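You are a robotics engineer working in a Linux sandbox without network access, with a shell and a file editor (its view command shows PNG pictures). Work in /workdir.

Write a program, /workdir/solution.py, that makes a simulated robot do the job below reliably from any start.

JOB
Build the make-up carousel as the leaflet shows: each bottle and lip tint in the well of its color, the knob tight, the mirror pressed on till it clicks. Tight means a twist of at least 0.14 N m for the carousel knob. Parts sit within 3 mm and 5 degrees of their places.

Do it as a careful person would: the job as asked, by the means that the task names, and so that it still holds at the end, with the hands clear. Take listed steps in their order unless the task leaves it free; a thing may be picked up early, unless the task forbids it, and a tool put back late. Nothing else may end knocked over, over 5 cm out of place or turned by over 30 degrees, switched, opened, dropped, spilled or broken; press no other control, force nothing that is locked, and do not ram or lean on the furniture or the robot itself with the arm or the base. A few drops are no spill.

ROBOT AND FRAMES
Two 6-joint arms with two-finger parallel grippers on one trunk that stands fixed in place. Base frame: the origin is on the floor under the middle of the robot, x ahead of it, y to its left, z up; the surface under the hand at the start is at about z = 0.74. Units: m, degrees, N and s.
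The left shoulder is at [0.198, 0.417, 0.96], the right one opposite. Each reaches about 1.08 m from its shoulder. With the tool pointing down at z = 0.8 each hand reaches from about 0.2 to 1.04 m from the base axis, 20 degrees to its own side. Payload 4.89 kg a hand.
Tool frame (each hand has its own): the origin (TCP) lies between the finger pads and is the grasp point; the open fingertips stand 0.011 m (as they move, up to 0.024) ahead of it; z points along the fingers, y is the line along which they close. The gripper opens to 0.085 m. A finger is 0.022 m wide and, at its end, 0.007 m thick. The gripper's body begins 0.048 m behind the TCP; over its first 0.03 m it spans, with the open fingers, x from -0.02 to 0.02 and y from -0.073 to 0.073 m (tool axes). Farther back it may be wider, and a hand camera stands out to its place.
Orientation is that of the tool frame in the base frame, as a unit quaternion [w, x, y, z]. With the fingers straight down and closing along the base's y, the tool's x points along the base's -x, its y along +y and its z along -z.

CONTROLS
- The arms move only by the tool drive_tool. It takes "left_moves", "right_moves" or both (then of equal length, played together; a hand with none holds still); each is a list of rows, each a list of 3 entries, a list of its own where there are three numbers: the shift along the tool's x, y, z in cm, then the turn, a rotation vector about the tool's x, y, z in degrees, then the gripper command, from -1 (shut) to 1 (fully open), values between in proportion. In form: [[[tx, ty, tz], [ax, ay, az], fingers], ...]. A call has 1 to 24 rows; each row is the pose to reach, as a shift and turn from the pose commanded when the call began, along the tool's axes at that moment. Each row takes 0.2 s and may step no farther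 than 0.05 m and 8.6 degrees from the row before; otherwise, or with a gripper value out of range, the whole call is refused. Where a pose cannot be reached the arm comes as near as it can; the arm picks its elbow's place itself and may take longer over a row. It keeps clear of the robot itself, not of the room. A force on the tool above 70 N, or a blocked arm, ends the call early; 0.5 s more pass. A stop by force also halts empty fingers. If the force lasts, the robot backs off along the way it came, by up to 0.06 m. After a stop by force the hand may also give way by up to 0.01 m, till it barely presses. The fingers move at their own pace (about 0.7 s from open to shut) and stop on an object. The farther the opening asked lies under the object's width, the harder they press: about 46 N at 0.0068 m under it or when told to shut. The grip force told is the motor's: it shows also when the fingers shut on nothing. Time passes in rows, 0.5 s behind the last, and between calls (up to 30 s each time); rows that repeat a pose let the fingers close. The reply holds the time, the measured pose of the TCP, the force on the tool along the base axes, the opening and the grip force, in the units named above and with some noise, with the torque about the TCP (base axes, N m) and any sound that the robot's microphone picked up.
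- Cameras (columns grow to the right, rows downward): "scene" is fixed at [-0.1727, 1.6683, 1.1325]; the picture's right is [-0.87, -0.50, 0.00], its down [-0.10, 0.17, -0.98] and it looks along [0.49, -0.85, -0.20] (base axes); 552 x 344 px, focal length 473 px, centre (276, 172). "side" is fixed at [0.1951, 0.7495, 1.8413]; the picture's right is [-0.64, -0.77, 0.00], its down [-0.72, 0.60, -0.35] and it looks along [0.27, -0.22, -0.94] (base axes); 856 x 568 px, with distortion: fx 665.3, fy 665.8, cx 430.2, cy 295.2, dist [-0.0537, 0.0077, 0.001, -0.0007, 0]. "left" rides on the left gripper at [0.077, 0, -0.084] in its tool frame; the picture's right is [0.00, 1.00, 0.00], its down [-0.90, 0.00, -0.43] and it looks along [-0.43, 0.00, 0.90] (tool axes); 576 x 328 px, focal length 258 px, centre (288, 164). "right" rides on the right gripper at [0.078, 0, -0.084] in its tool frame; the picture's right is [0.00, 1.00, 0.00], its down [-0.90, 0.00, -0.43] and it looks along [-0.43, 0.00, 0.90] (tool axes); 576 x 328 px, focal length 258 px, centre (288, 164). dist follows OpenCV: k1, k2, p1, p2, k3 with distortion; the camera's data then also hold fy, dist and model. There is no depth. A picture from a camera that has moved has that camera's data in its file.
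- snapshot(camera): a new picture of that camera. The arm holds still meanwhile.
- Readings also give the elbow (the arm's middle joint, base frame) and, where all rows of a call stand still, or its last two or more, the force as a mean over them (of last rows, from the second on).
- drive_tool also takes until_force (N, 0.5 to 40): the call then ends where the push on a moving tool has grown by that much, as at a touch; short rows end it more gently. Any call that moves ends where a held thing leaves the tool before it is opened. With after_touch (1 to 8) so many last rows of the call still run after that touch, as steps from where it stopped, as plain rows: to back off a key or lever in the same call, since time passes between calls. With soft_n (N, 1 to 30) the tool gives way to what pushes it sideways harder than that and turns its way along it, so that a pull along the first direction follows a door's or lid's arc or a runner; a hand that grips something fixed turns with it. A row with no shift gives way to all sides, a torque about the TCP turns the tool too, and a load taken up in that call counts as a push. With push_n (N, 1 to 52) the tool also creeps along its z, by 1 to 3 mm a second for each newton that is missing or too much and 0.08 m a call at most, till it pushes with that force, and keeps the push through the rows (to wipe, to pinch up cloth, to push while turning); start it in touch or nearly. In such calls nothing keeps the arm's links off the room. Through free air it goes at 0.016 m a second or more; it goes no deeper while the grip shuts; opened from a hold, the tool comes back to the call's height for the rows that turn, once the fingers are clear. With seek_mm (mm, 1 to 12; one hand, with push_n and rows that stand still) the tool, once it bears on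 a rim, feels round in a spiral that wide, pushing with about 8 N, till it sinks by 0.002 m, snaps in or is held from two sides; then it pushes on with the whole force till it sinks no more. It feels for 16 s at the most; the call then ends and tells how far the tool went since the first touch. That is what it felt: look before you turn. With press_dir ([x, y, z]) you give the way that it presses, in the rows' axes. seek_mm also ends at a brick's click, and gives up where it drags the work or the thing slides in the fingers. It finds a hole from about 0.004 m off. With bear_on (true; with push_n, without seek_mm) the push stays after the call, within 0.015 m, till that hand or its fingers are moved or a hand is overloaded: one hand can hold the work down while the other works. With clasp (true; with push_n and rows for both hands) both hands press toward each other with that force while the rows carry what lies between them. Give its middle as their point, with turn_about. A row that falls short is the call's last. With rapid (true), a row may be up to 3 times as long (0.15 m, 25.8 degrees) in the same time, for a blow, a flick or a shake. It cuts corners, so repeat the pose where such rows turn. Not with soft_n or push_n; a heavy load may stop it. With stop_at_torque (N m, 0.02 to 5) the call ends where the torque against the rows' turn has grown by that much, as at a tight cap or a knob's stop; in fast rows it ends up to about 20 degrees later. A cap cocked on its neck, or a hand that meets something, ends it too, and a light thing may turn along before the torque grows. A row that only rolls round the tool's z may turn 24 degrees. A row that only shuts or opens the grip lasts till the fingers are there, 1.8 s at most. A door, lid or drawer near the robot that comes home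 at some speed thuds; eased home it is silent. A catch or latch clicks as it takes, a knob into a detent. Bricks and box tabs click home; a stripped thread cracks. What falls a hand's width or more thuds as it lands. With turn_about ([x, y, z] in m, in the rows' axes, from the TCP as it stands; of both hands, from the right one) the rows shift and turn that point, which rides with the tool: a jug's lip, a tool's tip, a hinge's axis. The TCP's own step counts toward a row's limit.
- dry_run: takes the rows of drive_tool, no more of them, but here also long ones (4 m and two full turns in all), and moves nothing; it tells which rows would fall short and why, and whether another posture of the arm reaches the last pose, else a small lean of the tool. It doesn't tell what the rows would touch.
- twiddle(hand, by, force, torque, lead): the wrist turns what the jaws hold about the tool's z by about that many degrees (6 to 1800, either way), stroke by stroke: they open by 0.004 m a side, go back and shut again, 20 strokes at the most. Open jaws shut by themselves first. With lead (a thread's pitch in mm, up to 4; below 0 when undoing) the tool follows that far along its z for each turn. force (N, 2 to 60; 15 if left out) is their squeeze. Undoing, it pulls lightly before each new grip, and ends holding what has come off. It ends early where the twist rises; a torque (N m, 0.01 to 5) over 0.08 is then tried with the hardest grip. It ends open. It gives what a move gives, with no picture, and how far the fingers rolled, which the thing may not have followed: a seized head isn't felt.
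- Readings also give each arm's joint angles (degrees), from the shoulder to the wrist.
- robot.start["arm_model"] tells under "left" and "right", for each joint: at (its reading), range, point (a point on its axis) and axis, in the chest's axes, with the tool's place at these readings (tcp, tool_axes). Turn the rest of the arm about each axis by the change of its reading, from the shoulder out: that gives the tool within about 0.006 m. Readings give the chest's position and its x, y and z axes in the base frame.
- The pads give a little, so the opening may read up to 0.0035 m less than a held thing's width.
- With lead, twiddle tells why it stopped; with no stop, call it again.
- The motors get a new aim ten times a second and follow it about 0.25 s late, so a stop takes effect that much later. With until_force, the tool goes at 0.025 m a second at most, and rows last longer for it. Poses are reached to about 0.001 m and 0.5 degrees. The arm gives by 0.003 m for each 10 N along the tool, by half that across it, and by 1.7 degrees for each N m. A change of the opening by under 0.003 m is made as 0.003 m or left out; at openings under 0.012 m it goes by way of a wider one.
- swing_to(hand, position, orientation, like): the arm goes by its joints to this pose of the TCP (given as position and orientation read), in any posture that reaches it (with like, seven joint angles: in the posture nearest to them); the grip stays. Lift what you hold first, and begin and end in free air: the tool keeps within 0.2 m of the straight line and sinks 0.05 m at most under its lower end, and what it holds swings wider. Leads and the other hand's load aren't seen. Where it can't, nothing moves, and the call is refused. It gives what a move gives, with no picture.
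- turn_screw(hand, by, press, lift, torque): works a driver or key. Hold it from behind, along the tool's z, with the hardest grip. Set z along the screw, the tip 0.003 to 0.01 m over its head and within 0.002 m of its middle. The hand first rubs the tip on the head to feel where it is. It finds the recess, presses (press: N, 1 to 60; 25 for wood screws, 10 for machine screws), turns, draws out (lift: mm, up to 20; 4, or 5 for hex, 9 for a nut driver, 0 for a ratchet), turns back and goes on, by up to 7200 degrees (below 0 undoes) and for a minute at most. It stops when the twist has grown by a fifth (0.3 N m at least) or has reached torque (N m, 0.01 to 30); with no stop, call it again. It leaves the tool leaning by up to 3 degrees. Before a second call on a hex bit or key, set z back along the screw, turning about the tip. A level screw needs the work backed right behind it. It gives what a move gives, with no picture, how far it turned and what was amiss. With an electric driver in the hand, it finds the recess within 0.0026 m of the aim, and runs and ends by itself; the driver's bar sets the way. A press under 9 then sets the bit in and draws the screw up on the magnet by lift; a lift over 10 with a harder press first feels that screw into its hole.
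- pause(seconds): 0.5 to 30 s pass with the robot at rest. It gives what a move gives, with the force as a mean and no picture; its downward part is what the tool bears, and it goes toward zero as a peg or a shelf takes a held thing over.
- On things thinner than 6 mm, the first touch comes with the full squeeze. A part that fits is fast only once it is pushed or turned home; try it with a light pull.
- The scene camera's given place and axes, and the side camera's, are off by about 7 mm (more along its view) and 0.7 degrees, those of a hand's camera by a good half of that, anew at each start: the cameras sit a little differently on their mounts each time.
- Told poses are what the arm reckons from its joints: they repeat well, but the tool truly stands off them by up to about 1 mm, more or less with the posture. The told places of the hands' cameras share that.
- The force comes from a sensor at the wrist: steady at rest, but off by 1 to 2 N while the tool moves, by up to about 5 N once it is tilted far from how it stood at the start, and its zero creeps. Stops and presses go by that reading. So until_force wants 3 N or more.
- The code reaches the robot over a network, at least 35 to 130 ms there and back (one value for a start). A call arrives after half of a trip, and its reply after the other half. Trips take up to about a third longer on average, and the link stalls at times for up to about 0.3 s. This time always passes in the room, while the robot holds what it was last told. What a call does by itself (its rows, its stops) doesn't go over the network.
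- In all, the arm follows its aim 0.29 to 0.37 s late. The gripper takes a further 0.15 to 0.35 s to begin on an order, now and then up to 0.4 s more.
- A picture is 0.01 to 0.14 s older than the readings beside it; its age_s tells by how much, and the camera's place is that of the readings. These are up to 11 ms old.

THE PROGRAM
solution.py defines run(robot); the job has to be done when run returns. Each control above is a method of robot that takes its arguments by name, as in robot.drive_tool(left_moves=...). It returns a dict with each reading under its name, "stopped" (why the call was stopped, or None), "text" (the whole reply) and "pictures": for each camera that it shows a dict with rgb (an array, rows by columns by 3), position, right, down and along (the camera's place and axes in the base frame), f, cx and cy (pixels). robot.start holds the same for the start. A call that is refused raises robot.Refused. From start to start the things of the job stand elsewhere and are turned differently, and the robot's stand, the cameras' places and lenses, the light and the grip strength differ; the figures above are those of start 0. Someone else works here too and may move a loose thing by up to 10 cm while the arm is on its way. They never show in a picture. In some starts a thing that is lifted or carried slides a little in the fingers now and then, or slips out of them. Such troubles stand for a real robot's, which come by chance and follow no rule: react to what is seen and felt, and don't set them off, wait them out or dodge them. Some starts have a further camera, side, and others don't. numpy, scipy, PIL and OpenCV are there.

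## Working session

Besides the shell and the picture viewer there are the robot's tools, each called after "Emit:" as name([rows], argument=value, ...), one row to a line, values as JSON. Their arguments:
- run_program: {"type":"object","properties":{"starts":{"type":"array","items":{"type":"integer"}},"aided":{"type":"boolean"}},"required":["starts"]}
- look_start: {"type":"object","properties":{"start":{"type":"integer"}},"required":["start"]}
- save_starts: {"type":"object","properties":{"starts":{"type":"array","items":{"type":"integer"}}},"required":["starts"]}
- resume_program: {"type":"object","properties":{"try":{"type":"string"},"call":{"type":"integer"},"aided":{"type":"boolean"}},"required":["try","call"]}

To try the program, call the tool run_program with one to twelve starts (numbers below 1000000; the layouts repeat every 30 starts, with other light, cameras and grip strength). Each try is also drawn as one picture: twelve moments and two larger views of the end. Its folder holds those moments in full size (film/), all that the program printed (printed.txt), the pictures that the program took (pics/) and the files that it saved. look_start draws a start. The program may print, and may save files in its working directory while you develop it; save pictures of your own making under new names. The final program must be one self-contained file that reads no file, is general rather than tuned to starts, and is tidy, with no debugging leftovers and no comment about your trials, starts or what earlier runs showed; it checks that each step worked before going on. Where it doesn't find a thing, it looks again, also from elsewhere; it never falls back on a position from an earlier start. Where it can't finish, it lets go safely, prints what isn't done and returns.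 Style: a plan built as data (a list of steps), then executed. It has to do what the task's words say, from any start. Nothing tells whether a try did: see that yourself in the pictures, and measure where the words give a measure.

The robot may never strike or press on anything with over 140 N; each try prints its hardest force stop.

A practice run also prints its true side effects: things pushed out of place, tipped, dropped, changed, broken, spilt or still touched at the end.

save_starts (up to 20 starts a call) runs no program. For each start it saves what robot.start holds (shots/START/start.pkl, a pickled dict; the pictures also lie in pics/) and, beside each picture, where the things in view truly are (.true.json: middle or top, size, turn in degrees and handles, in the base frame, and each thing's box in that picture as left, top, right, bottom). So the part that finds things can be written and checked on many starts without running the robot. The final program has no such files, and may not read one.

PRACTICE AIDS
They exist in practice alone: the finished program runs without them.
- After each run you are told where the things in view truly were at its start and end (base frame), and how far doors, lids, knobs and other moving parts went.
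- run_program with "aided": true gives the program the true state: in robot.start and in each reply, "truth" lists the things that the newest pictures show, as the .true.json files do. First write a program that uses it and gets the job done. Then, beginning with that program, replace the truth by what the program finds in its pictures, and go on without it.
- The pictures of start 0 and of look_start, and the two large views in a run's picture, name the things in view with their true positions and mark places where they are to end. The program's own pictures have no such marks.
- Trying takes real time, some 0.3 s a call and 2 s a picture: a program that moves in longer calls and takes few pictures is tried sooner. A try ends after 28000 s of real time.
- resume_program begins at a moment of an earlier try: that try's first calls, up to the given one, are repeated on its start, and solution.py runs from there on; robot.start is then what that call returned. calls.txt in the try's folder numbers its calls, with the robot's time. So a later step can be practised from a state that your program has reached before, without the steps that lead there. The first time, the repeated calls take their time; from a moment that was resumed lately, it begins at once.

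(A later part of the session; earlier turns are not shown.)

```bash
cd /workdir && sed -n 1,420p src/k_work.py
```

```text
# ---------------------------------------------------------------------------
# Taking parts and putting them in their places
# ---------------------------------------------------------------------------

TOUCH, LIGHT_TOUCH, HELD_PUSH, FINGERTIP_PUSH = 5.0, 3.5, 32.0, 52.0
STRADDLE = 16 * MM
CREEP = 1 * MM
LOOK_HEIGHT = 0.03
TOLERANCE = 3 * MM
ATTEMPTS = 10
UNMOVED = ("foot", *STANDS)
STROKES, TIGHT = 20, 0.21
DIPS = [np.zeros(3)] * 2 + [toward(137.5 * k) * 0.45 * k ** 0.5 * MM for k in range(1, 14)]


@dataclass(frozen=True)
class Step:
    """A part and its seat, in millimetres and degrees in the frame of its host.

    entry: the height at which its underside first meets the host; bite: how far it then goes in freely.
    yaw: its turn, if that matters; like: the part that it is to be turned like.
    finish: what is done once it is in. spare: how far above its seat it is let go.
    """
    kind: str
    host: str
    height: float
    entry: float
    at: tuple = (0.0, 0.0)
    yaw: float = None
    like: str = None
    finish: str = "sink"
    bite: float = 5.0
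    spare: float = 0.0

    def seat(self, scene):
        host = scene.one(self.host).pose
        axes = scene.one(self.like).pose.R if self.like else host.R @ turn(z=self.yaw or 0.0)
        return Pose(host @ (np.append(self.at, self.height) * MM), axes)

    @property
    def depth(self):
        return (self.entry - self.height) * MM

    def landings(self, scene):
        seat, rise = self.seat(scene).raised(self.spare * MM), self.depth - self.spare * MM + LOOK_HEIGHT
        if self.like and SHAPES[self.kind].symmetry == 180:
            return [Landing(seat @ Pose(R=turn(z=yaw)), rise, 40.0 * (yaw > 0)) for yaw in range(0, 180, 45)]
        return [Landing(seat, rise, spin_cost=40.0 * bool(self.like))]

    def suits(self, grasp):
        """A part to be screwed on has to be held on the tool's axis."""
        return self.finish != "screw" or (grasp.tool.axis[2] < -0.999 and np.hypot(*grasp.tool.p[:2]) < 0.1 * MM)


class Fitting:
    """The last stretch of a held part's way, from just over its host to its seat."""

    def __init__(self, step, transfer, lookout):
        self.step, self.transfer, self.lookout, self.scene = step, transfer, lookout, lookout.scene
        self.hand, self.thing = transfer.hand, transfer.hand.load
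        self.spin = step.seat(self.scene).inverse @ transfer.goal.raised(-step.spare * MM)
        self.marks = [self.scene.top_deck()] + ([self.scene.one("knob")] if step.host == "knob" else [])
        self.views, self.clicks = [], self.hand.clicks

    @property
    def seat(self):
        return self.step.seat(self.scene) @ self.spin

    def tool_at(self, height):
        """Where the tool is when the part is that high over its seat."""
        return self.seat.raised(height) @ self.hand.grip.inverse

    @property
    def height(self):
        return self.hand.pose.p[2] - self.tool_at(0.0).p[2]

    @property
    def hover(self):
        return self.tool_at(self.step.depth + LOOK_HEIGHT)

    def arrive(self):
        lowest = self.tool_at(self.step.spare * MM if self.hand.load else 0.0)
        if not self.hand.travel(self.hover, then=[lowest]):
            self.hand.shunned.append(lowest)
            raise Setback(f"no way to the {self.step.host}")

    def withdraw(self):
        hand = self.hand
        hand.drive(straight(hand.pose, hand.pose.raised(max(0.0, self.hover.p[2] - hand.pose.p[2])), 0.02))

    def look(self, **options):
        """Brings the load and the carousel up to date, and tells whether the carousel seems to be gone."""
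        lookout = self.lookout
        self.views.append(self.hand.look())
        lookout.follow_load(self.hand, self.views[-1], **options)
        scores = [lookout.follow_host(mark, self.views, self.thing)
                  for mark in self.marks if lookout.showing(self.views, mark, 0.25)]
        return max(scores, default=SEEN) < SEEN

    def line_up(self):
        hand = self.hand
        if self.step.host in ("foot", "knob") or not self.lookout.showing([hand.sight(hand.pose)], self.marks[0], 0.25):
            self.views += hand.look_from_both_sides(self.marks[0])
            hand.move(self.hover)
        if self.look() and self.lookout.doubt_carousel():
            raise Setback("the carousel is no longer where it was")
        if hand.pose.gap(self.hover)[0] > 8 * MM:
            self.arrive()
            self.look()
        if hand.lower(self.tool_at(self.step.depth + 4 * MM), TOUCH) > SEATED:
            self.gauge()
        self.look()

    def gauge(self):
        """Feels how low the part hangs in the fingers by setting it on the rim beside its opening."""
        hand, depth = self.hand, self.step.depth
        aside = toward(heading_of(hand.pose.R) + 90) * 4.5 * MM
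        self.withdraw()
        hand.move(self.hover.moved(aside))
        if hand.lower(self.tool_at(depth - 6 * MM).moved(aside), LIGHT_TOUCH, 2 * CREEP) > SEATED:
            print("gauge", mm(depth - self.height))
            hand.grip = hand.pose.inverse @ self.thing.pose.raised(depth - self.height)
        hand.move(hand.pose.raised(depth + 6 * MM - self.height))

    def find_way_in(self):
        """Dips the part into its opening, a little to one side and another where it catches."""
        hand, depth, bite = self.hand, self.step.depth, self.step.bite * MM
        for count, offset in enumerate(DIPS):
            hand.move(self.tool_at(depth + 2.5 * MM).moved(offset))
            if hand.lower(self.tool_at(depth - bite).moved(offset), LIGHT_TOUCH, CREEP) < bite / 2:
                return
            print("caught", mm(self.height - depth))
            if abs(self.height - depth) > 2.5 * MM or count % 5 == 2:
                self.gauge()
            else:
                hand.move(hand.pose.raised(5 * MM))
            self.views = []
            self.look(trust=1.0)
        raise Setback(f"the {self.step.kind} does not go in")

    def sink(self):
        """Lowers the part to its seat, and presses it there if it stops short."""
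        hand, spare = self.hand, self.step.spare * MM
        goal = hand.pose.raised(spare - self.height)
        if self.height > spare + 8 * MM:
            hand.lower(goal.raised(4 * MM), TOUCH)
        hand.lower(goal.raised(0.0 if spare else -5 * MM), LIGHT_TOUCH, CREEP)
        print(self.step.kind, "touch", mm(self.height))
        if self.height > spare + SEATED:
            hand.press_down(goal, HELD_PUSH)
            print(self.step.kind, "pressed", mm(self.height))
        return True

    def push(self):
        """Starts a tight part on the post and sends it home with the fingertips."""
        self.sink()
        self.let_go()
        return self.push_home()

    def press(self):
        """Presses the part onto its pin, and tells whether it has clicked."""
        self.hand.lower(self.tool_at(-3 * MM), LIGHT_TOUCH, CREEP)
        print("press touch", mm(self.height))
        self.hand.press_down(self.tool_at(-2 * MM), HELD_PUSH)
        return self.hand.clicks > self.clicks

    def push_home(self):
        """Pushes on the part's top with the fingertips, which straddle the post if it is on that."""
        hand, opening = self.hand, STRADDLE if self.step.host == "foot" else 0.0
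        for _ in range(4):
            tool = Planner(hand, self.thing).push(self.seat, opening, self.step.depth + LOOK_HEIGHT)
            if tool is None:
                break
            hand.grip = tool.inverse @ self.seat
            hand.jaws(opening)
            if not hand.travel(self.hover, then=[tool]):
                hand.shunned.append(tool)
                continue
            hand.lower(tool.raised(-3 * MM), TOUCH)
            print("push touch", mm(self.height))
            hand.press_down(tool.raised(-3 * MM), FINGERTIP_PUSH)
            print("pushed", mm(self.height))
            self.thing.pose = hand.pose @ hand.grip
            self.withdraw()
            return self.step.finish != "press" or hand.clicks > self.clicks
        return False

    def screw(self):
        """Runs the knob down its thread stroke by stroke and tightens it."""
        hand = self.hand
        hand.lower(self.tool_at(SEATED), 3.0, CREEP)
        hand.load, self.thing.pose = None, self.seat
        for _ in range(STROKES):
            if hand.roll_left < 60:
                self.regrip()
            pace = ROW_ROLL if self.height > 2 * MM else 15.0
            print("stroke", mm(self.height), hand.roll_left, hand.twist)
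            if hand.roll(hand.roll_left, pace, push_n=3, stop_at_torque=0.08)["stopped"] and self.tighten():
                return True
        return False

    def regrip(self):
        """Takes a new hold with the wrist rolled back, and tells the twist felt with open fingers."""
        hand = self.hand
        held, back = hand.pose, hand.roll_left - 2 * ROLL_LIMIT
        hand.jaws(self.transfer.release)
        hand.roll(back, ROW_ROLL)
        hand.drive([held @ Pose(R=turn(z=back))] * 2)
        idle = hand.twist
        hand.grasp(self.thing, self.transfer.grasp.width)
        return idle

    def tighten(self):
        """Turns on in small steps while the twist grows, bearing down so that the foot stays; tells if it is tight."""
        hand, idle = self.hand, self.regrip()
        for count in range(16):
            hand.roll(3.0, 3.0, push_n=15)
            twist = hand.twist - idle
            print("twist", hand.twist, idle)
            if twist > TIGHT or twist < 0.01 * (count - 2):
                break
        hand.drive([hand.pose] * 4, push_n=1)
        return twist > TIGHT

    def take_again(self):
        """Takes a new hold of the part where it has stayed."""
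        hand = self.hand
        hand.grip = self.transfer.grasp.tool.inverse
        self.arrive()
        hand.lower(self.tool_at(self.thing.pose.p[2] - self.seat.p[2]), TOUCH)
        hand.grasp(self.thing, self.transfer.grasp.width)
        hand.load = self.thing

    def let_go(self):
        self.hand.load = None
        self.hand.jaws(self.transfer.release)
        self.withdraw()

    def carry_out(self, *actions):
        """Does these and then the step's finish, lets go, and tells whether the finish was felt to work."""
        done = False
        try:
            for action in actions:
                action()
            done = getattr(self, self.step.finish)()
        except Setback:
            if self.hand.load and not self.hand.is_empty:
                self.withdraw()
                raise
        self.let_go()
        return done

    def complete(self):
        """Puts the part in and makes sure by pictures that it sits; one that has stayed high is sent home again."""
        thing, lookout = self.thing, self.lookout
        self.arrive()
        done = self.carry_out(self.line_up, self.find_way_in)
        for tries_left in (2, 1, 0):
            drop = np.clip(thing.pose.p[2] - self.seat.p[2], 0.0, self.step.depth)
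            thing.host, thing.pose = self.scene.one(self.step.host), self.seat.raised(drop)
            seen = lookout.find_on_seat(self.hand, thing, drop)
            print("seated", thing.kind, round(seen.score, 2), mm(seen.pose.p - self.seat.p), mm(drop), done)
            height, thing.pose = seen.pose.p[2] - self.seat.p[2], self.seat
            if seen.score < SEEN or flat_distance(seen.pose.p, self.seat.p) > TOLERANCE:
                return lookout.find_off_seat(thing, seen, done and drop < self.step.spare * MM + TOLERANCE)
            thing.pose = Pose(self.seat.p, seen.pose.R if thing.kind in LARGE_PARTS else self.seat.R)
            if done and height < (SEATED if tries_left else TOLERANCE):
                return None
            if tries_left:
                thing.pose = thing.pose.raised(height)
                done = self.carry_out(self.take_again) if self.step.finish == "screw" else self.push_home()
        raise Failure(f"the {thing.kind} does not go home")


class Builder:
    def __init__(self, robot):
        self.robot, self.scene = robot, Scene()
        self.hands = left, right = [Hand(robot, side, self.scene) for side in ("left", "right")]
        left.partner, right.partner = right, left
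        self.lookout = Lookout(self.scene, self.hands)
        self.transfer = None

    def direct(self, step, thing, without=()):
        """The best transfer straight to the seat, sparing the second hand where the first does well."""
        options = []
        for hand in self.hands:
            if not options or options[0].cost > 25:
                options += filter(None, [Planner(hand, thing, without).transfer(step.landings(self.scene), step.suits)])
        return min(options, key=lambda option: option.cost + 15 * (not option.hand.camera.calibrated), default=None)

    def detours(self, thing):
        """Transfers to free spots on the tray."""
        for hand in self.hands:
            planner = Planner(hand, thing)
            yield from itertools.islice(filter(None, map(planner.transfer, planner.rests())), 4)

    def ways_on(self, step, thing):
        """Moves that may help where a thing cannot go straight to its seat, the surest first."""
        detours, seat = [], step.seat(self.scene)
        for transfer in self.detours(thing):
            detours.append((thing, transfer))
            if self.direct(step, Thing(thing.kind, self.scene.at_rest(transfer.goal)), [thing]):
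                yield detours[-1]
        neighbours = sorted((other for other in self.scene.loose() if other is not thing and other.kind not in UNMOVED),
                            key=lambda other: min(flat_distance(other.middle, thing.middle),
                                                  flat_distance(other.middle, seat.p) - 0.07))[:3]
        for count, other in enumerate(neighbours):
            if self.direct(step, thing, neighbours[:count + 1]):
                yield from ((other, transfer) for transfer in self.detours(other))
        yield from detours
        yield from ((other, transfer) for other in neighbours for transfer in self.detours(other))

    def attempt(self, step):
        """Moves one part, and tells whether that has brought the step's part to its seat."""
        scene, lookout = self.scene, self.lookout
        lookout.find(step.kind)
        thing = min(scene.loose(step.kind),
                    key=lambda each: (each.pose.tilt > 2, flat_distance(each.pose.p, self.hands[0].arm.base)))
        if thing.pose.tilt > 2 or thing.kind in ("bearing", "knob"):
            lookout.inspect(thing)
        transfer = self.direct(step, thing)
        if transfer:
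            self.take(thing, transfer)
            Fitting(step, transfer, lookout).complete()
            return True
        for thing, transfer in self.ways_on(step, thing):
            self.take(thing, transfer)
            if not self.set_down(transfer.goal):
                raise Setback(f"no way to set the {thing.kind} down")
            return False
        raise Failure(f"there is no way to take the {thing.kind}")

    def take(self, thing, transfer):
        hand, grasp, lookout = transfer.hand, transfer.grasp, self.lookout
        lookout.calibrate(hand)
        self.transfer, thing.pose, hand.asked = transfer, transfer.source, transfer.opening
        tool = thing.pose @ grasp.tool
        if not hand.travel(tool.raised(HOVER), then=[tool]):
            hand.shunned.append(tool)
            raise Setback(f"no way to the {thing.kind}")
        views = [hand.look(), *hand.look_from_both_sides(thing)]
        lookout.confirm(thing, views)
        for other in lookout.audit(views, thing):
            raise Setback(f"the {other.kind} is no longer where it was")
        tool = thing.pose @ grasp.tool
        hand.move(tool.raised(HOVER))
        if hand.lower(tool.raised(2 * MM), TOUCH + 2) > 2 * MM:
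            hand.shunned.append(tool)
            lookout.lose(thing)
            raise Setback(f"something is in the way of the {thing.kind}")
        views.append(hand.look())
        lookout.confirm(thing, views)
        transfer.source = thing.pose
        is_flat = (thing.pose @ thing.shape.cloud)[:, 2].max() < self.scene.ground(thing.middle) + 6 * MM
        hand.move((thing.pose @ grasp.tool).raised(-MM * is_flat))
        off = (thing.pose @ grasp.tool).inverse @ hand.pose.p
        try:
            hand.grasp(thing, grasp.width)
        except Setback:
            lookout.lose(thing)
            raise
        hand.load, hand.grip = thing, Pose(-off * [1, 0, 1]) @ grasp.tool.inverse
        hand.move(hand.pose.raised(0.025), step=0.01)
        lookout.follow_load(hand, hand.look())

    def let_go(self, rise):
        hand = self.transfer.hand
        hand.load = None
        hand.jaws(max(hand.asked, self.transfer.release))
        hand.drive(straight(hand.pose, hand.pose.raised(rise), 0.02))

    def set_down(self, pose):
        """Leaves the load in that pose on what bears it there, if there is a way."""
        hand = self.transfer.hand
        thing, tool = hand.load, pose @ hand.grip.inverse
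        if not hand.travel(tool.raised(0.04), then=[tool]):
            hand.shunned.append(tool)
            return False
        hand.lower(tool.raised(4 * MM), TOUCH)
        hand.lower(tool.raised(-5 * MM), 3.0, CREEP)
        self.let_go(HOVER)
        thing.pose = self.scene.at_rest(pose)
        return True

    def put_back(self):
        """Lays the load where it was taken from, or else in the same way on a free spot of the tray."""
        hand, source = self.transfer.hand, self.transfer.source
        thing, planner = hand.load, Planner(hand, hand.load)
        spots = itertools.product(self.scene.free_spots(thing, hand.arm.base, 6), range(0, 360, 45))
        for pose in [source] + [self.scene.on_ground(thing.shape, Pose(spot, turn(z=yaw) @ source.R))
                                for spot, yaw in spots]:
            tool = pose @ hand.grip.inverse
            if (hand.can_take(tool)
                    and planner.room_cost(tool, self.transfer.grasp.width, self.transfer.opening, HOVER) < np.inf):
                self.transfer.release = self.transfer.opening
                if self.set_down(pose):
                    return self.lookout.lose(thing)
        raise Failure(f"there is no room to put the {thing.kind} down")

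    def recover(self):
        """Gets the working hand empty and clear after a setback."""
        if self.transfer:
            hand = self.transfer.hand
            for _ in range(3):
                with contextlib.suppress(Setback):
                    if hand.load and not hand.is_empty:
                        self.put_back()
            if hand.load and not hand.is_empty:
                raise Failure(f"the {hand.load.kind} cannot be put down")
            if hand.load:
                self.lookout.lose(hand.load)
            self.let_go(0.03)
            self.transfer = None

    def clear_hands(self):
        with contextlib.suppress(Setback, Failure):
            self.recover()
            for hand in self.hands:
                hand.park()
```

```bash
cd /workdir && cat src/l_plan.py src/j_look.py src/f_scene.py
```

```text
# ---------------------------------------------------------------------------
# The job, in the leaflet's order
# ---------------------------------------------------------------------------

POST_TOP = 160.5

PLAN = [
    Step("bearing", "foot", 20.0, POST_TOP, finish="push", spare=117.0),
    Step("large tier", "foot", 29.3, POST_TOP),
    *[Step("divider", "large tier", PLATE, 16.5, toward(yaw)[:2] * SLOT_RADIUS, yaw) for yaw in (0, 90, 180, 270)],
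    *[Step(f"{colour} bottle", "large tier", PLATE, 16.0, WELLS[colour]) for colour in BOTTLES],
    Step("spacer", "foot", 62.5, POST_TOP),
    Step("small tier", "foot", 109.0, POST_TOP, like="large tier"),
    Step("washer", "foot", 147.2, POST_TOP, spare=5.8),
    Step("knob", "foot", 150.7, POST_TOP, finish="screw", bite=3.4),
    *[Step(f"{colour} tint", "small tier", PLATE, 16.0, WELLS[colour]) for colour in TINTS],
    Step("mirror", "knob", 20.1, 29.3, like="small tier", finish="press", bite=4.5),
]


def run(robot):
    builder, to_do = Builder(robot), list(PLAN)
    try:
        builder.lookout.survey()
        while to_do:
            builder.perform(to_do[0])
            to_do.pop(0)
    except (Setback, Failure) as trouble:
        print(f"Stopping: {trouble}. Not done: {', '.join(step.kind for step in to_do)}.")
    builder.clear_hands()
# ---------------------------------------------------------------------------
# Looking over the table
# ---------------------------------------------------------------------------

FIXTURES = ["cup"] * 4 + ["peg"]
GONE, SEEN = 0.2, 0.4
NEAR_SPINS, ALL_SPINS = range(-12, 13, 2), range(0, 360, 3)

# Places ahead of the robot at which to look for the tray.
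TABLE_LOOKS = [(0.55, 0.45), (0.55, 0.0), (0.5, 0.8), (0.55, -0.3), (0.85, 0.3)]
# Looks at the tray: where, in shares of its half sizes, from how far, and the tool's lean.
TRAY_LOOKS = ([(x, -0.12, 0.35, -20) for x in (0.82, 0.27, -0.27, -0.82)]
              + [(x, -0.38, 0.33, 0) for x in (-0.55, 0.0, 0.55, 1.0)])
BORDER_LOOKS = ([(x, 0.8, 0.3, -20) for x in (1.1, 0.55, 0.0, -0.55, -1.1)]
                + [(x, -1.0, 0.3, -25) for x in (-1.1, -0.55, 0.0, 0.55, 1.1)])
# Looks at one place: the change of heading, the tool's lean and the distance.
CALIBRATION_LOOKS = [(0, -20, 0.32), (0, 25, 0.19), (70, 15, 0.2), (0, -20, 0.19), (-70, 15, 0.2), (-100, -10, 0.24)]
CLOSE_LOOKS = [(65, 10, 0.19), (0, -20, 0.19), (-65, 10, 0.19)]
AREA_LOOKS = [(70, -5, 0.3), (0, -20, 0.3), (-70, -5, 0.3)]


class Lookout:
    """Keeps the scene true to what the hands' cameras show."""

    def __init__(self, scene, hands):
        self.scene, self.hands = scene, hands
        self.last_seen = {}
        self.doubts = collections.Counter()
        self.carousel_in_doubt = False

    def looks_at(self, hand, target, looks):
        outward = bearing_of(target - hand.arm.base)
        views = [hand.view(target, distance, outward + side, lean) for side, lean, distance in looks]
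        return [view for view in views if view]

    def looks_over_tray(self, hand, looks):
        tray, half = self.scene.tray, self.scene.tray_half
        views = [hand.view(tray @ np.array([x * half[0], y * half[1], 0.0]), distance, bearing_of(tray.R[:, 1]), lean)
                 for x, y, distance, lean in looks]
        return [view for view in views if view]

    def lay_out(self, views):
        """Puts the tray and the leaflet into the scene and tells whether the whole tray was seen."""
        found = find_tray(views, self.scene.level)
        if found:
            self.scene.set_tray(*found[:2])
            self.scene.set_leaflet(*find_leaflet(self.scene, views))
        return bool(found) and found[2]

    def survey(self):
        scene, hand, wide = self.scene, self.hands[0], []
        for x, y in TABLE_LOOKS:
            wide += filter(None, [hand.view(np.array([x, y, scene.level]), 0.56, 0, -20)])
            if len(wide) > 1 and self.lay_out(wide):
                break
            if len(wide) == 2 and scene.tray_half.any():
                wide += self.looks_over_tray(hand, [(0.5, 0, 0.56, -20), (-0.5, 0, 0.56, -20)])
                if self.lay_out(wide):
                    break
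        if not scene.tray_half.any():
            raise Setback("the tray is nowhere to be seen")
        views = self.looks_over_tray(hand, TRAY_LOOKS)
        scene.things = search(scene, views, LARGE_PARTS, [], least=0.2)
        if not scene.things:
            raise Setback("neither the foot nor a tier is on the tray")
        self.fit_mount(scene.things, views, search=8)
        views += self.calibration_views(hand)
        self.fit_mount(scene.things, views, search=14)
        self.lay_out(wide + views)
        for kinds in (["divider"] * 4, None, FIXTURES):
            scene.things += search(scene, views, kinds or scene.missing(), scene.things)
        self.fit_mount([thing for thing in scene.loose() if not thing.shape.shiny], views)
        hand.camera.calibrated = True
        if scene.missing():
            self.sweep(hand, BORDER_LOOKS, views)

    def calibration_views(self, hand):
        large = [thing for thing in self.scene.things if thing.kind in LARGE_PARTS]
        target = min(large, key=lambda thing: abs(flat_distance(thing.pose.p, hand.arm.base) - 0.6))
        return self.looks_at(hand, target.pose.p + UP * 0.012, CALIBRATION_LOOKS)

    def fit_mount(self, things, views, search=0):
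        """Fits the things and the way the camera sits on the hand together."""
        ties = [Tie(thing.pose, (8, 8, 1), (0.1, 0.1, 8)) for thing in things]
        fit(things, ties, views, self.scene.besides(*things), search, mount_tie=Tie(Pose(), [4] * 3, [0.5] * 3))

    def calibrate(self, hand):
        if not hand.camera.calibrated:
            views = self.calibration_views(hand)
            poses = [(thing, thing.pose) for thing in self.scene.things]
            self.fit_mount([thing for thing in self.scene.things if thing.kind in LARGE_PARTS], views, search=14)
            self.fit_mount([thing for thing in self.scene.things if thing.kind in KIT and not thing.shape.shiny], views)
            for thing, pose in poses:
                thing.pose = pose
            hand.camera.calibrated = True

    def sweep(self, hand, looks, earlier=()):
        views = [*earlier, *self.looks_over_tray(hand, looks)]
        self.audit(views)
        self.scene.things += search(self.scene, views, self.scene.missing(), self.scene.things)

    def nearest_hand(self, point):
        """The hand that sees best there; one with a calibrated camera if it is near enough."""
        return min(self.hands, key=lambda hand: max(flat_distance(point, hand.arm.base), 0.6)
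                   + 0.45 * (not hand.camera.calibrated))

    def lose(self, thing, place=None):
        self.scene.things.remove(thing)
        self.last_seen[thing.kind] = thing.middle if place is None else place

    def showing(self, views, thing, share):
        """The views in which more than that share of the thing's edges should be seen."""
        return [view for view in views if outline(
            view, thing, [other.placed for other in self.scene.besides(thing, view.load)], 6.0).share > share]

    def audit(self, views, spared=None):
        """Strikes off the loose parts that the views show to be gone, and tells which."""
        gone = []
        for thing in self.scene.loose():
            if thing is not spared and thing.kind != "foot" and self.doubts[thing.kind] < 2:
                showing, others = self.showing(views, thing, 0.6), self.scene.besides(thing)
                if showing and shifted(thing, showing, others, shift_grid(3, 1.5, [0])).score < GONE:
                    self.doubts[thing.kind] += 1
                    self.lose(thing)
                    gone.append(thing)
        return gone

    def look_around(self, place):
        """Brings all that lies round a place up to date."""
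        place = np.append(place[:2], self.scene.level)
        hand = self.nearest_hand(place)
        self.calibrate(hand)
        views = self.looks_at(hand, place, AREA_LOOKS)
        self.audit(views)
        self.scene.things += search(self.scene, views, self.scene.missing(), self.scene.things, (place, (0.16, 0.16)))

    def find(self, kind):
        """Looks for lost parts where they were last seen, and for this kind also over the tray and all round it."""
        scene = self.scene
        if self.carousel_in_doubt:
            self.find_carousel()
        while self.last_seen:
            lost, place = self.last_seen.popitem()
            if lost in scene.missing():
                self.look_around(place)
        for looks in (TRAY_LOOKS, BORDER_LOOKS):
            if not scene.loose(kind):
                self.sweep(self.hands[0], looks)
        if not scene.loose(kind):
            raise Setback(f"the {kind} is nowhere to be seen")

    def inspect(self, thing):
        """Finds out from close by just how a thing lies."""
        hand = self.nearest_hand(thing.middle)
        self.calibrate(hand)
        views = self.looks_at(hand, thing.middle, CLOSE_LOOKS)
        others = self.scene.besides(thing)
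        best = best_of(thing.kind, [thing.pose], views, others)
        if views and best.score < SURE:
            rivals = search(self.scene, views, [thing.kind], others, (thing.middle, (0.03, 0.03)), SEEN)
            best = max([best, *rivals[:1]], key=by_score)
        if views:
            self.accept(thing, best)

    def confirm(self, thing, views):
        """Corrects a resting thing's place by fresh views."""
        self.accept(thing, best_of(thing.kind, [thing.pose], views, self.scene.besides(thing)))

    def accept(self, thing, seen):
        if seen.score < SEEN:
            self.lose(thing)
            raise Setback(f"the {thing.kind} is no longer where it was")
        thing.pose, thing.score = seen.pose, seen.score

    def find_on_seat(self, hand, thing, drop):
        """A part that was let go that high over its seat, as pictures show it: from here, and in doubt from close by."""
        seen = self.find_below(thing, drop, [hand.look(), *hand.look_from_both_sides(thing)])
        if seen.score < FOUND or thing.pose.raised(-drop).gap(seen.pose)[0] > SEATED:
            seen = self.find_below(thing, drop, self.looks_at(hand, thing.middle - UP * drop / 2, CLOSE_LOOKS)) or seen
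        return seen

    def find_below(self, thing, drop, views):
        if not views:
            return None
        others, deck = self.scene.besides(thing), self.scene.top_deck()
        if deck is not thing:
            self.follow_host(deck, views)
        poses = [thing.pose.raised(height - drop) for height in np.arange(0, drop + 0.012, 0.016)]
        poses.append(best_spin(Thing(thing.kind, poses[0]), views[-1:], others, ALL_SPINS).pose)
        return best_of(thing.kind, poses, views, others)

    def find_off_seat(self, thing, seen, was_felt_home):
        """Looks for a part that does not show on its seat; one that was felt there and is nowhere else counts as seated."""
        if seen.score > SEEN:
            thing.host, thing.pose = None, seen.pose
        else:
            self.lose(thing)
            self.look_around(self.last_seen.pop(thing.kind))
            if was_felt_home and thing.kind in self.scene.missing():
                self.scene.things.append(thing)
                return
        raise Setback(f"the {thing.kind} is not on its seat")

    def doubt_carousel(self):
        """Has the carousel looked for before the next attempt, unless it has twice turned out to be in its place."""
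        self.carousel_in_doubt = self.doubts["foot"] < 2
        return self.carousel_in_doubt

    def find_carousel(self):
        scene, deck = self.scene, self.scene.top_deck()
        hand = self.nearest_hand(deck.pose.p)
        views, others = self.looks_at(hand, deck.pose.p, AREA_LOOKS), scene.besides(*scene.carousel())
        turned = [Thing(deck.kind, deck.pose @ Pose(R=turn(z=spin))) for spin in range(0, int(deck.shape.symmetry) or 1, 10)]
        seen = max((shifted(each, views, others, shift_grid(120, 4, [0])) for each in turned), key=by_score)
        seen = best_of(deck.kind, [seen.pose], views, others)
        self.doubts["foot"] += deck.pose.gap(seen.pose)[0] < 0.01
        if seen.score < SEEN:
            raise Setback("the carousel is nowhere to be seen")
        scene.relocate(deck, seen.pose)
        self.carousel_in_doubt = False

    def follow_host(self, host, views, load=None):
        """Corrects the place of a part of the carousel, and with it that of the others."""
        others = self.scene.besides(host, load)
        seen = best_spin(host, views[-2:], others, NEAR_SPINS)
        if seen.score < SURE:
            seen = best_spin(seen, views[-1:], others, ALL_SPINS)
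        upright = Pose(seen.pose.p, turn_onto(seen.pose.axis, UP) @ seen.pose.R)
        fit([seen], [Tie(upright, (2, 2, 0.5), (0.05, 0.05, 10))], views, others, search=6)
        seen.score = agreement(seen, views, others)[0]
        if seen.score > SEEN:
            self.scene.relocate(host, seen.pose)
        return seen.score

    def follow_load(self, hand, view, trust=1.3):
        """Corrects the load's place in the fingers: as they have centred it, which is trusted more, or as it has swung."""
        load, others = hand.load, self.scene.besides(hand.load)
        pads = Pose(hand.pose.p, turn(z=heading_of(hand.pose.R)))
        firm, loose = ((0.1, 1, 0.2), (0.1, 0.1, 2)), ((1, 1, 0.2), (1, 5, 2))
        held, trials = best_spin(load, [view], others, NEAR_SPINS).pose, []
        for freedom, weight in ((firm, trust), (loose, 1.0)):
            seen = Thing(load.kind, held)
            fit([seen], [Tie(held, *freedom, pads)], [view], others, search=3 if freedom is firm else 10)
            seen.score = agreement(seen, [view], others)[0]
            trials.append((seen.score * weight, seen))
        seen = max(trials, key=lambda trial: trial[0])[1]
        hand.grip, load.pose = hand.pose.inverse @ seen.pose, seen.pose
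        return seen.score


# ---------------------------------------------------------------------------
# What the program knows of the table
# ---------------------------------------------------------------------------

LEAFLET_LENGTH, LEAFLET_LEAN = 0.32, 24.0


class Scene:
    def __init__(self):
        self.level = TABLE_LEVEL + TRAY_THICKNESS
        self.tray, self.tray_half = Pose(), np.zeros(2)
        self.tray_rim = np.zeros((0, 3))
        self.leaflet = KDTree(np.zeros((0, 3)))
        self.things = []

    def set_tray(self, pose, half):
        self.tray, self.tray_half = pose, half
        corners = BOX_CORNERS[[0, 2, 6, 4, 0]] * [*half, 0]
        self.tray_rim = pose @ np.vstack([np.linspace(a, b, 160) for a, b in itertools.pairwise(corners)])

    def set_leaflet(self, left, right):
        """Covers the leaflet with points, given the ends of its lower edge."""
        back = np.cross(UP, unit(right - left))
        slope = np.cos(np.radians(LEAFLET_LEAN)) * UP + np.sin(np.radians(LEAFLET_LEAN)) * back
        edge = np.linspace(left, right, 45) - 0.006 * back
        self.leaflet = KDTree(np.vstack([edge + slope * rise for rise in np.arange(0, LEAFLET_LENGTH, 0.01)]))

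    def past_tray_edge(self, points):
        """How far outside the tray's outline the points lie; below zero on the tray."""
        return (np.abs((self.tray.inverse @ points)[..., :2]) - self.tray_half).max(-1)

    def ground(self, points):
        return self.level - TRAY_THICKNESS * (self.past_tray_edge(points) > 0)

    def height_over_ground(self, points):
        return float((points[:, 2] - self.ground(points)).min())

    def on_ground(self, shape, pose):
        return pose.raised(-self.height_over_ground(pose @ shape.cloud))

    def at_rest(self, pose):
        """How a part that is let go in this pose comes to stand: one that is tipped a little rights itself."""
        if 2 < pose.tilt < 45:
            return Pose([*pose.p[:2], self.level], turn_onto(pose.axis, UP) @ pose.R)
        return pose

    def is_above_ground(self, solids, pose):
        corners = pose @ solids.corners
        return (self.height_over_ground(corners) > 0.4 * MM
                and (corners[:, 2].min() > self.level or clearance(solids, pose, self.tray_rim, MM) > 0.4 * MM))

    def besides(self, *things):
        return [thing for thing in self.things if thing not in things]

    def loose(self, kind=None):
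        return [thing for thing in self.things
                if thing.host is None and thing.kind in KIT and kind in (None, thing.kind)]

    def one(self, kind):
        return next(thing for thing in self.things if thing.kind == kind)

    def missing(self):
        kinds = list(KIT)
        for thing in self.things:
            if thing.kind in kinds:
                kinds.remove(thing.kind)
        return kinds

    def riders(self, host):
        """All that has been put on the host, and on that in turn."""
        return [rider for thing in self.things if thing.host is host for rider in [thing, *self.riders(thing)]]

    def carousel(self):
        return [self.one("foot"), *self.riders(self.one("foot"))]

    def top_deck(self):
        """The highest large part of the carousel as far as it is built."""
        return max((part for part in self.carousel() if part.kind in LARGE_PARTS), key=lambda part: part.pose.p[2])

    def relocate(self, thing, pose):
        """Moves a part of the carousel with its riders; the rest of the carousel stays in line with it."""
        shift = (pose.p - thing.pose.p) * [1, 1, 0]
        for each in self.carousel():
            each.pose = each.pose.moved(shift)
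        change, thing.pose = pose @ thing.pose.inverse, pose
        for each in self.riders(thing):
            each.pose = change @ each.pose

    def obstacles(self, without=(), near=None):
        points = np.vstack([self.leaflet.data] + [thing.pose @ thing.shape.cloud for thing in self.besides(*without)])
        return points if near is None else points[np.linalg.norm(points - near, axis=1) < 0.36]

    def free_spots(self, thing, centre, count):
        """Places on the tray with the most room for the thing, at an easy reach from an arm's base."""
        spots = level_grid(self.tray, self.tray_half - thing.shape.radius - 0.015, 0.01).reshape(-1, 3)
        room = KDTree(self.obstacles([thing])[:, :2]).query(spots[:, :2])[0]
        room = np.minimum(room, np.linalg.norm(spots - self.one("foot").pose.p, axis=1) - SHAPES["large tier"].radius)
        merit = np.minimum(room, 0.13) - 0.2 * np.abs(np.linalg.norm((spots - centre)[:, :2], axis=1) - 0.58)
        merit[room < thing.shape.extent + 0.005] = -np.inf
        for _ in range(count):
            if merit.max() > -np.inf:
                spot = spots[merit.argmax()]
                merit[np.linalg.norm(spots - spot, axis=1) < 0.06] = -np.inf
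                yield spot


def level_grid(frame, half, pitch):
    xs, ys = (np.arange(-h, h + pitch / 2, pitch) for h in half)
    return frame @ np.stack(np.meshgrid(xs, ys, 0.0), -1)[:, :, 0]


def clearance(solids, frame, obstacles, within=0.02):
    """The least distance from solids, given in a frame, to obstacle points."""
    local = frame.inverse @ obstacles
    extent = (np.abs(solids.R) @ solids.half[..., None])[..., 0] + within
    low, high = solids.p - extent, solids.p + extent
    local = local[((local > low.min(0)) & (local < high.max(0))).all(1)]
    near = ((local > low[:, None]) & (local < high[:, None])).all(2).any(0)
    return float(solids.distance(local[near]).min(initial=within))
```

```bash
cd /workdir && cat src/g_hand.py
```

```text
# ---------------------------------------------------------------------------
# Moving a hand
# ---------------------------------------------------------------------------

ROW_SHIFT, ROW_TURN, ROW_ROLL, MAX_ROWS = 0.04, 8.0, 23.5, 22
ROLL_LIMIT = 165.0
TRANSIT_HEIGHT = 0.076
SEATED = 1.5 * MM
# Steps for a second look: how far aside, back and up.
SIDE_STEPS = [(0.04, 0, 0), (0.04, 0, 0.025), (0.025, 0, 0), (0.05, 0, 0.05), (0.09, 0, 0.025), (0.05, 0.08, 0),
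              (0.14, 0, 0.025), (0.14, 0.05, 0), (0.05, 0.16, 0), (0.2, 0.04, 0), (0.2, 0.1, 0)]


class Setback(Exception):
    """An attempt that went wrong; the step may be tried again."""


class Failure(Exception):
    """A step that cannot be done."""


def straight(start, goal, step=ROW_SHIFT):
    distance, angle = start.gap(goal)
    count = max(1, int(np.ceil(max(distance / step, angle / ROW_TURN))))
    return [start.blend(goal, (k + 1) / count) for k in range(count)]


def through(poses, step=ROW_SHIFT):
    """Rows along straight lines from the first pose through all the others."""
    return [row for a, b in itertools.pairwise(poses) if max(a.gap(b)) > 1e-6
            for row in straight(a, b, step)] or [poses[-1]]


class Hand:
    def __init__(self, robot, side, scene):
        self.robot, self.side, self.scene = robot, side, scene
        self.arm = Kinematics(robot.start, side)
        self.partner = None
        self.asked = FULL_OPENING
        self.load, self.grip = None, None
        self.clicks, self.shunned, self.has_lost_hold = 0, [], False
        self.read(robot.start)
        self.camera = Camera(robot.start["pictures"][side], self.pose)
        outward = -self.arm.sense
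        self.rest = Pose(self.arm.base + toward(42 * outward) * 0.44 + UP * 0.15, tool_axes(55 * outward))

    def read(self, reply):
        w, x, y, z = reply[f"{self.side}_orientation"]
        self.pose = Pose(reply[f"{self.side}_position"], Rotation.from_quat([x, y, z, w]).as_matrix())
        self.opening = reply[f"{self.side}_width"]
        self.roll_left = ROLL_LIMIT + self.arm.sense * -reply[f"{self.side}_joint angles"][-1]
        self.force = np.array(reply[f"{self.side}_contact_force"])
        self.twist = reply[f"{self.side}_ft_torque"][2]
        self.clicks += any(sound in reply["text"].partition("heard:")[2] for sound in ("click", "snap"))
        self.has_lost_hold |= "left the tool" in reply["text"]
        if self.load:
            self.load.pose = self.pose @ self.grip
        return reply

    @property
    def is_empty(self):
        return self.has_lost_hold or self.opening < 1.5 * MM

    def rows(self, path):
        jaws = float(np.clip(2 * self.asked / FULL_OPENING - 1, -1, 1))
        rows, last = [], np.zeros(3)
        for step in (self.pose.inverse @ pose for pose in path):
            rotation = turn_of(step.R)
            last = min(rotation, rotation - 360 * unit(rotation), key=lambda each: np.linalg.norm(each - last))
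            rows.append([(step.p * 100).tolist(), last.tolist(), jaws])
        return {f"{self.side}_moves": rows}

    def play(self, rows, **options):
        try:
            reply = self.read(self.robot.drive_tool(**self.rows(rows), **options))
        except self.robot.Refused as refusal:
            raise Setback(f"a move was refused: {refusal}") from refusal
        if self.load and self.is_empty:
            raise Setback(f"the {self.load.kind} has slipped out of the fingers")
        return reply

    def drive(self, path, **options):
        """Plays the poses as rows and returns the last reply, which tells of any stop."""
        for first in range(0, len(path), MAX_ROWS):
            rows = path[first:first + MAX_ROWS]
            rows = straight(self.pose, rows[0], 0.048)[:-1] + rows
            reply = self.play(rows, **options)
            if reply["stopped"]:
                break
        return reply

    def follow(self, path):
        """Plays a path through free air."""
        reply = self.drive(path + path[-1:])
        distance, angle = self.pose.gap(path[-1])
        if reply["stopped"] or distance > 0.006 or angle > 2.5:
            raise Setback(f"the {self.side} arm fell short: {reply['stopped'] or 'out of reach'}")

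    def move(self, *goals, step=ROW_SHIFT):
        self.follow(through([self.pose, *goals], step))

    def lower(self, goal, force, step=5 * MM):
        """Goes down to the goal until something pushes back, and tells how far above it the hand is."""
        self.drive(straight(self.pose, goal, step), until_force=force)
        return self.pose.p[2] - goal.p[2]

    def press_down(self, goal, limit):
        """Pushes down to the goal or till the push reaches the limit, and eases off again.

        The arm is springy, so its aim runs ahead of it while it pushes.
        """
        idle, aim = self.force[2], self.pose.p[2]
        for _ in range(16):
            way, spare = self.pose.p[2] - goal.p[2], limit - (self.force[2] - idle)
            if way < 0.5 * MM or spare < 3:
                break
            way = np.clip(way, 3 * MM, 0.04 if spare < 40 else 0.01)
            aim -= way
            if self.drive(straight(self.pose, self.pose.raised(-way), 3 * MM), until_force=min(spare, 40.0))["stopped"]:
                return
        self.drive([self.pose.raised(self.pose.p[2] - aim)] * 2)

    def jaws(self, opening):
        self.asked = opening
        self.drive([self.pose])
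        self.has_lost_hold = False

    def grasp(self, thing, width):
        self.jaws(0.0)
        if not 0.9 * width - 1.5 * MM < self.opening < width + 2.5 * MM:
            raise Setback(f"the fingers have missed the {thing.kind}")

    def roll(self, degrees, step, **options):
        """Turns the tool about its own axis, clockwise as seen from behind it, as far as one call goes."""
        count = max(1, int(np.ceil(abs(degrees) / step)))
        turns = (degrees * np.arange(1, count + 1) / count)[:MAX_ROWS]
        return self.play([self.pose @ Pose(R=turn(z=each)) for each in turns], **options)

    def sight(self, pose):
        return Sight(self.camera, pose, self.opening, self.load, self.grip)

    def look(self):
        picture = self.robot.snapshot(camera=self.side)["pictures"][self.side]
        return View(picture["rgb"], self.camera, self.pose, self.opening, self.load, self.grip)

    def look_from_both_sides(self, subject):
        """Pictures of a thing from the left and the right of where the hand is, as far as there is room."""
        home, solids, views = self.pose, self.solids(), []
        obstacles = self.scene.obstacles([self.load], home.p)
        around = [other.placed for other in self.scene.besides(subject, self.load)]
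        needed, way_back = min(0.008, clearance(solids, home, obstacles) - MM), []
        for side in (-90, 90):
            for aside, back, rise in SIDE_STEPS:
                shift = toward(heading_of(home.R) + side) * aside - toward(heading_of(home.R)) * back
                way = [home.raised(rise), home.raised(rise).moved(shift)]
                if (self.can_take(way[1]) and outline(self.sight(way[1]), subject, around, 6.0).share > 0.25
                        and all(clearance(solids, pose, obstacles) >= needed for pose in through(way, 0.01))):
                    self.move(*way_back, *way)
                    views.append(self.look())
                    way_back = way[:1] if rise or back else []
                    break
        if way_back:
            self.move(*way_back)
        return views

    def solids(self):
        """The gripper and its load in the tool frame."""
        load = [(self.grip, self.load.shape.pieces)] if self.load else []
        return Solids((Pose(), gripper_pieces(self.opening)), *load)

    def effort(self, pose, slack=0.0):
        """What a pose costs the arm: infinite out of reach, or too near the table, the leaflet or the other arm."""
        strain, roll, joints = self.arm.solve(pose)
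        resting = np.array([self.partner.rest.p, self.partner.rest.p + UP * self.arm.TOOL])
        points = np.concatenate([joints, pose.p[..., None, :]], -2)
        room = np.min([joints[..., 2].min(-1) - self.scene.level - 0.08,
                       self.scene.leaflet.query(joints, distance_upper_bound=0.1)[0].min(-1) - 0.08,
                       np.linalg.norm(points[..., None, :] - resting, axis=-1).min((-1, -2)) - 0.24], 0)
        return np.where(np.maximum(strain - 1, -room / 0.04) < slack, 20 * strain ** 2 + np.abs(roll) / 90, np.inf)

    def can_take(self, pose, slack=0.0):
        return self.effort(pose, slack) < np.inf

    def shuns(self, pose):
        """Whether a pose lies near one to which no way was found."""
        return np.any([(np.linalg.norm(pose.p - other.p, axis=-1) < 0.03) & ((pose.R * other.R).sum((-1, -2)) > 2.88)
                       for other in self.shunned], 0)

    def swing(self, start, goal):
        """Rows that swing the wrist round the arm's base and roll the tool within its range."""
        ends = []
        for pose in (start, goal):
            wrist = self.arm.wrist_centre(pose) - self.arm.base
            radius, swing, heading = np.hypot(wrist[0], wrist[1]), bearing_of(wrist), heading_of(pose.R)
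            middle = swing - self.arm.sense * np.degrees(np.arcsin(min(1, self.arm.OFFSET / radius)))
            ends.append([radius, swing, middle + wrap(heading - middle), pose.p[2]])
        ends = np.array(ends)
        tilts = [Pose(R=turn(z=-end[2]) @ pose.R) for end, pose in zip(ends, (start, goal))]
        poses = []
        for share in np.linspace(0, 1, 81):
            radius, swing, heading, height = ends[0] + (ends[1] - ends[0]) * share
            axes = turn(z=heading) @ tilts[0].blend(tilts[1], share).R
            point = self.arm.base + toward(swing) * radius + self.arm.TOOL * axes[:, 2]
            poses.append(Pose([point[0], point[1], height], axes))
        rows = [start]
        for pose, after in itertools.pairwise(poses):
            distance, angle = rows[-1].gap(after)
            if distance > ROW_SHIFT or angle > ROW_TURN:
                rows.append(pose)
        return rows[1:] + [goal]

    def within_reach(self, pose):
        """The pose, drawn in toward the base as far as the arm needs."""
        inward = -toward(bearing_of(self.arm.wrist_centre(pose) - self.arm.base))
        for pull in np.arange(0.0, 0.2, 0.01):
            if self.arm.solve(pose.moved(inward * pull))[0] < 1.1:
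                return pose.moved(inward * pull)
        return pose

    def route(self, goal):
        """The lowest free way to the goal: up, across and down. None if there is none."""
        margin = 0.024 if self.load else 0.012
        solids, obstacles, ends = self.solids(), self.scene.obstacles([self.load]), (self.pose, goal)
        room = [clearance(solids, end, obstacles, margin + MM) - MM for end in ends]
        floor = self.scene.level + (TRANSIT_HEIGHT if flat_distance(self.pose.p, goal.p) > 0.03 else 0.003)

        def is_free(pose):
            needed = min(margin, *(free + 0.3 * pose.gap(end)[0] for free, end in zip(room, ends)))
            return (self.can_take(pose, 0.15) and solids.lowest(pose) > floor
                    and clearance(solids, pose, obstacles, margin) >= needed - 1e-6)

        for height in min(self.pose.p[2], goal.p[2]) + np.arange(0.0, 0.42, 0.02):
            a, b = (self.within_reach(end.raised(max(0.0, height - end.p[2]))) for end in ends)
            across = self.swing(a, b)
            fine = through([a, *across], 0.02)
            if all(map(is_free, [a, b] + fine[len(fine) // 2:] + fine[:len(fine) // 2])) and all(
                    clearance(solids, pose, obstacles) >= min(free, 0.004)
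                    for leg, free in zip(([self.pose, a], [b, goal]), room) for pose in through(leg, 0.015)):
                return through([self.pose, a, *across, goal])
        return None

    def reaches(self, path):
        """Asks the robot whether its own body is in the way."""
        picks = np.unique(np.linspace(0, len(path) - 1, 16).round().astype(int))
        try:
            reply = self.robot.dry_run(**self.rows([path[i] for i in picks]))
        except self.robot.Refused:
            return True
        return "fall short" not in reply["text"]

    def travel(self, goal, then=()):
        """Goes to the goal if there is a way, and one on from there through the further poses."""
        if goal is not self.rest:
            self.partner.park()
        path = self.route(goal)
        if path is None or not self.reaches(path + through([goal, *then])):
            return False
        self.follow(path)
        return True

    def park(self):
        if self.pose.gap(self.rest)[0] > 0.02 and not self.travel(self.rest):
            raise Setback(f"no way to park the {self.side} arm")

    def view(self, target, distance, heading, lean, spread=90):
        """A picture of the target, taken as nearly as can be from the direction asked, or None."""
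        solids, obstacles = self.solids(), self.scene.obstacles([self.load], target)
        options = sorted(itertools.product(range(-spread, spread + 1, 15), range(-30, 46, 5)),
                         key=lambda option: 0.3 * abs(option[0]) + abs(option[1] - lean))
        poses = (Pose(target, tool_axes(heading + side, tilt)) @ Pose(-(CAMERA_ON_TOOL @ (UP * (distance + back))))
                 for side, tilt in options for back in (0.0, 0.02, 0.06))
        free = (pose for pose in poses if self.can_take(pose) and clearance(solids, pose, obstacles) > 0.015
                and solids.lowest(pose) > self.scene.level + TRANSIT_HEIGHT)
        for pose in itertools.islice(free, 0, 70, 7):
            if self.travel(pose):
                return self.look()
        return None
```

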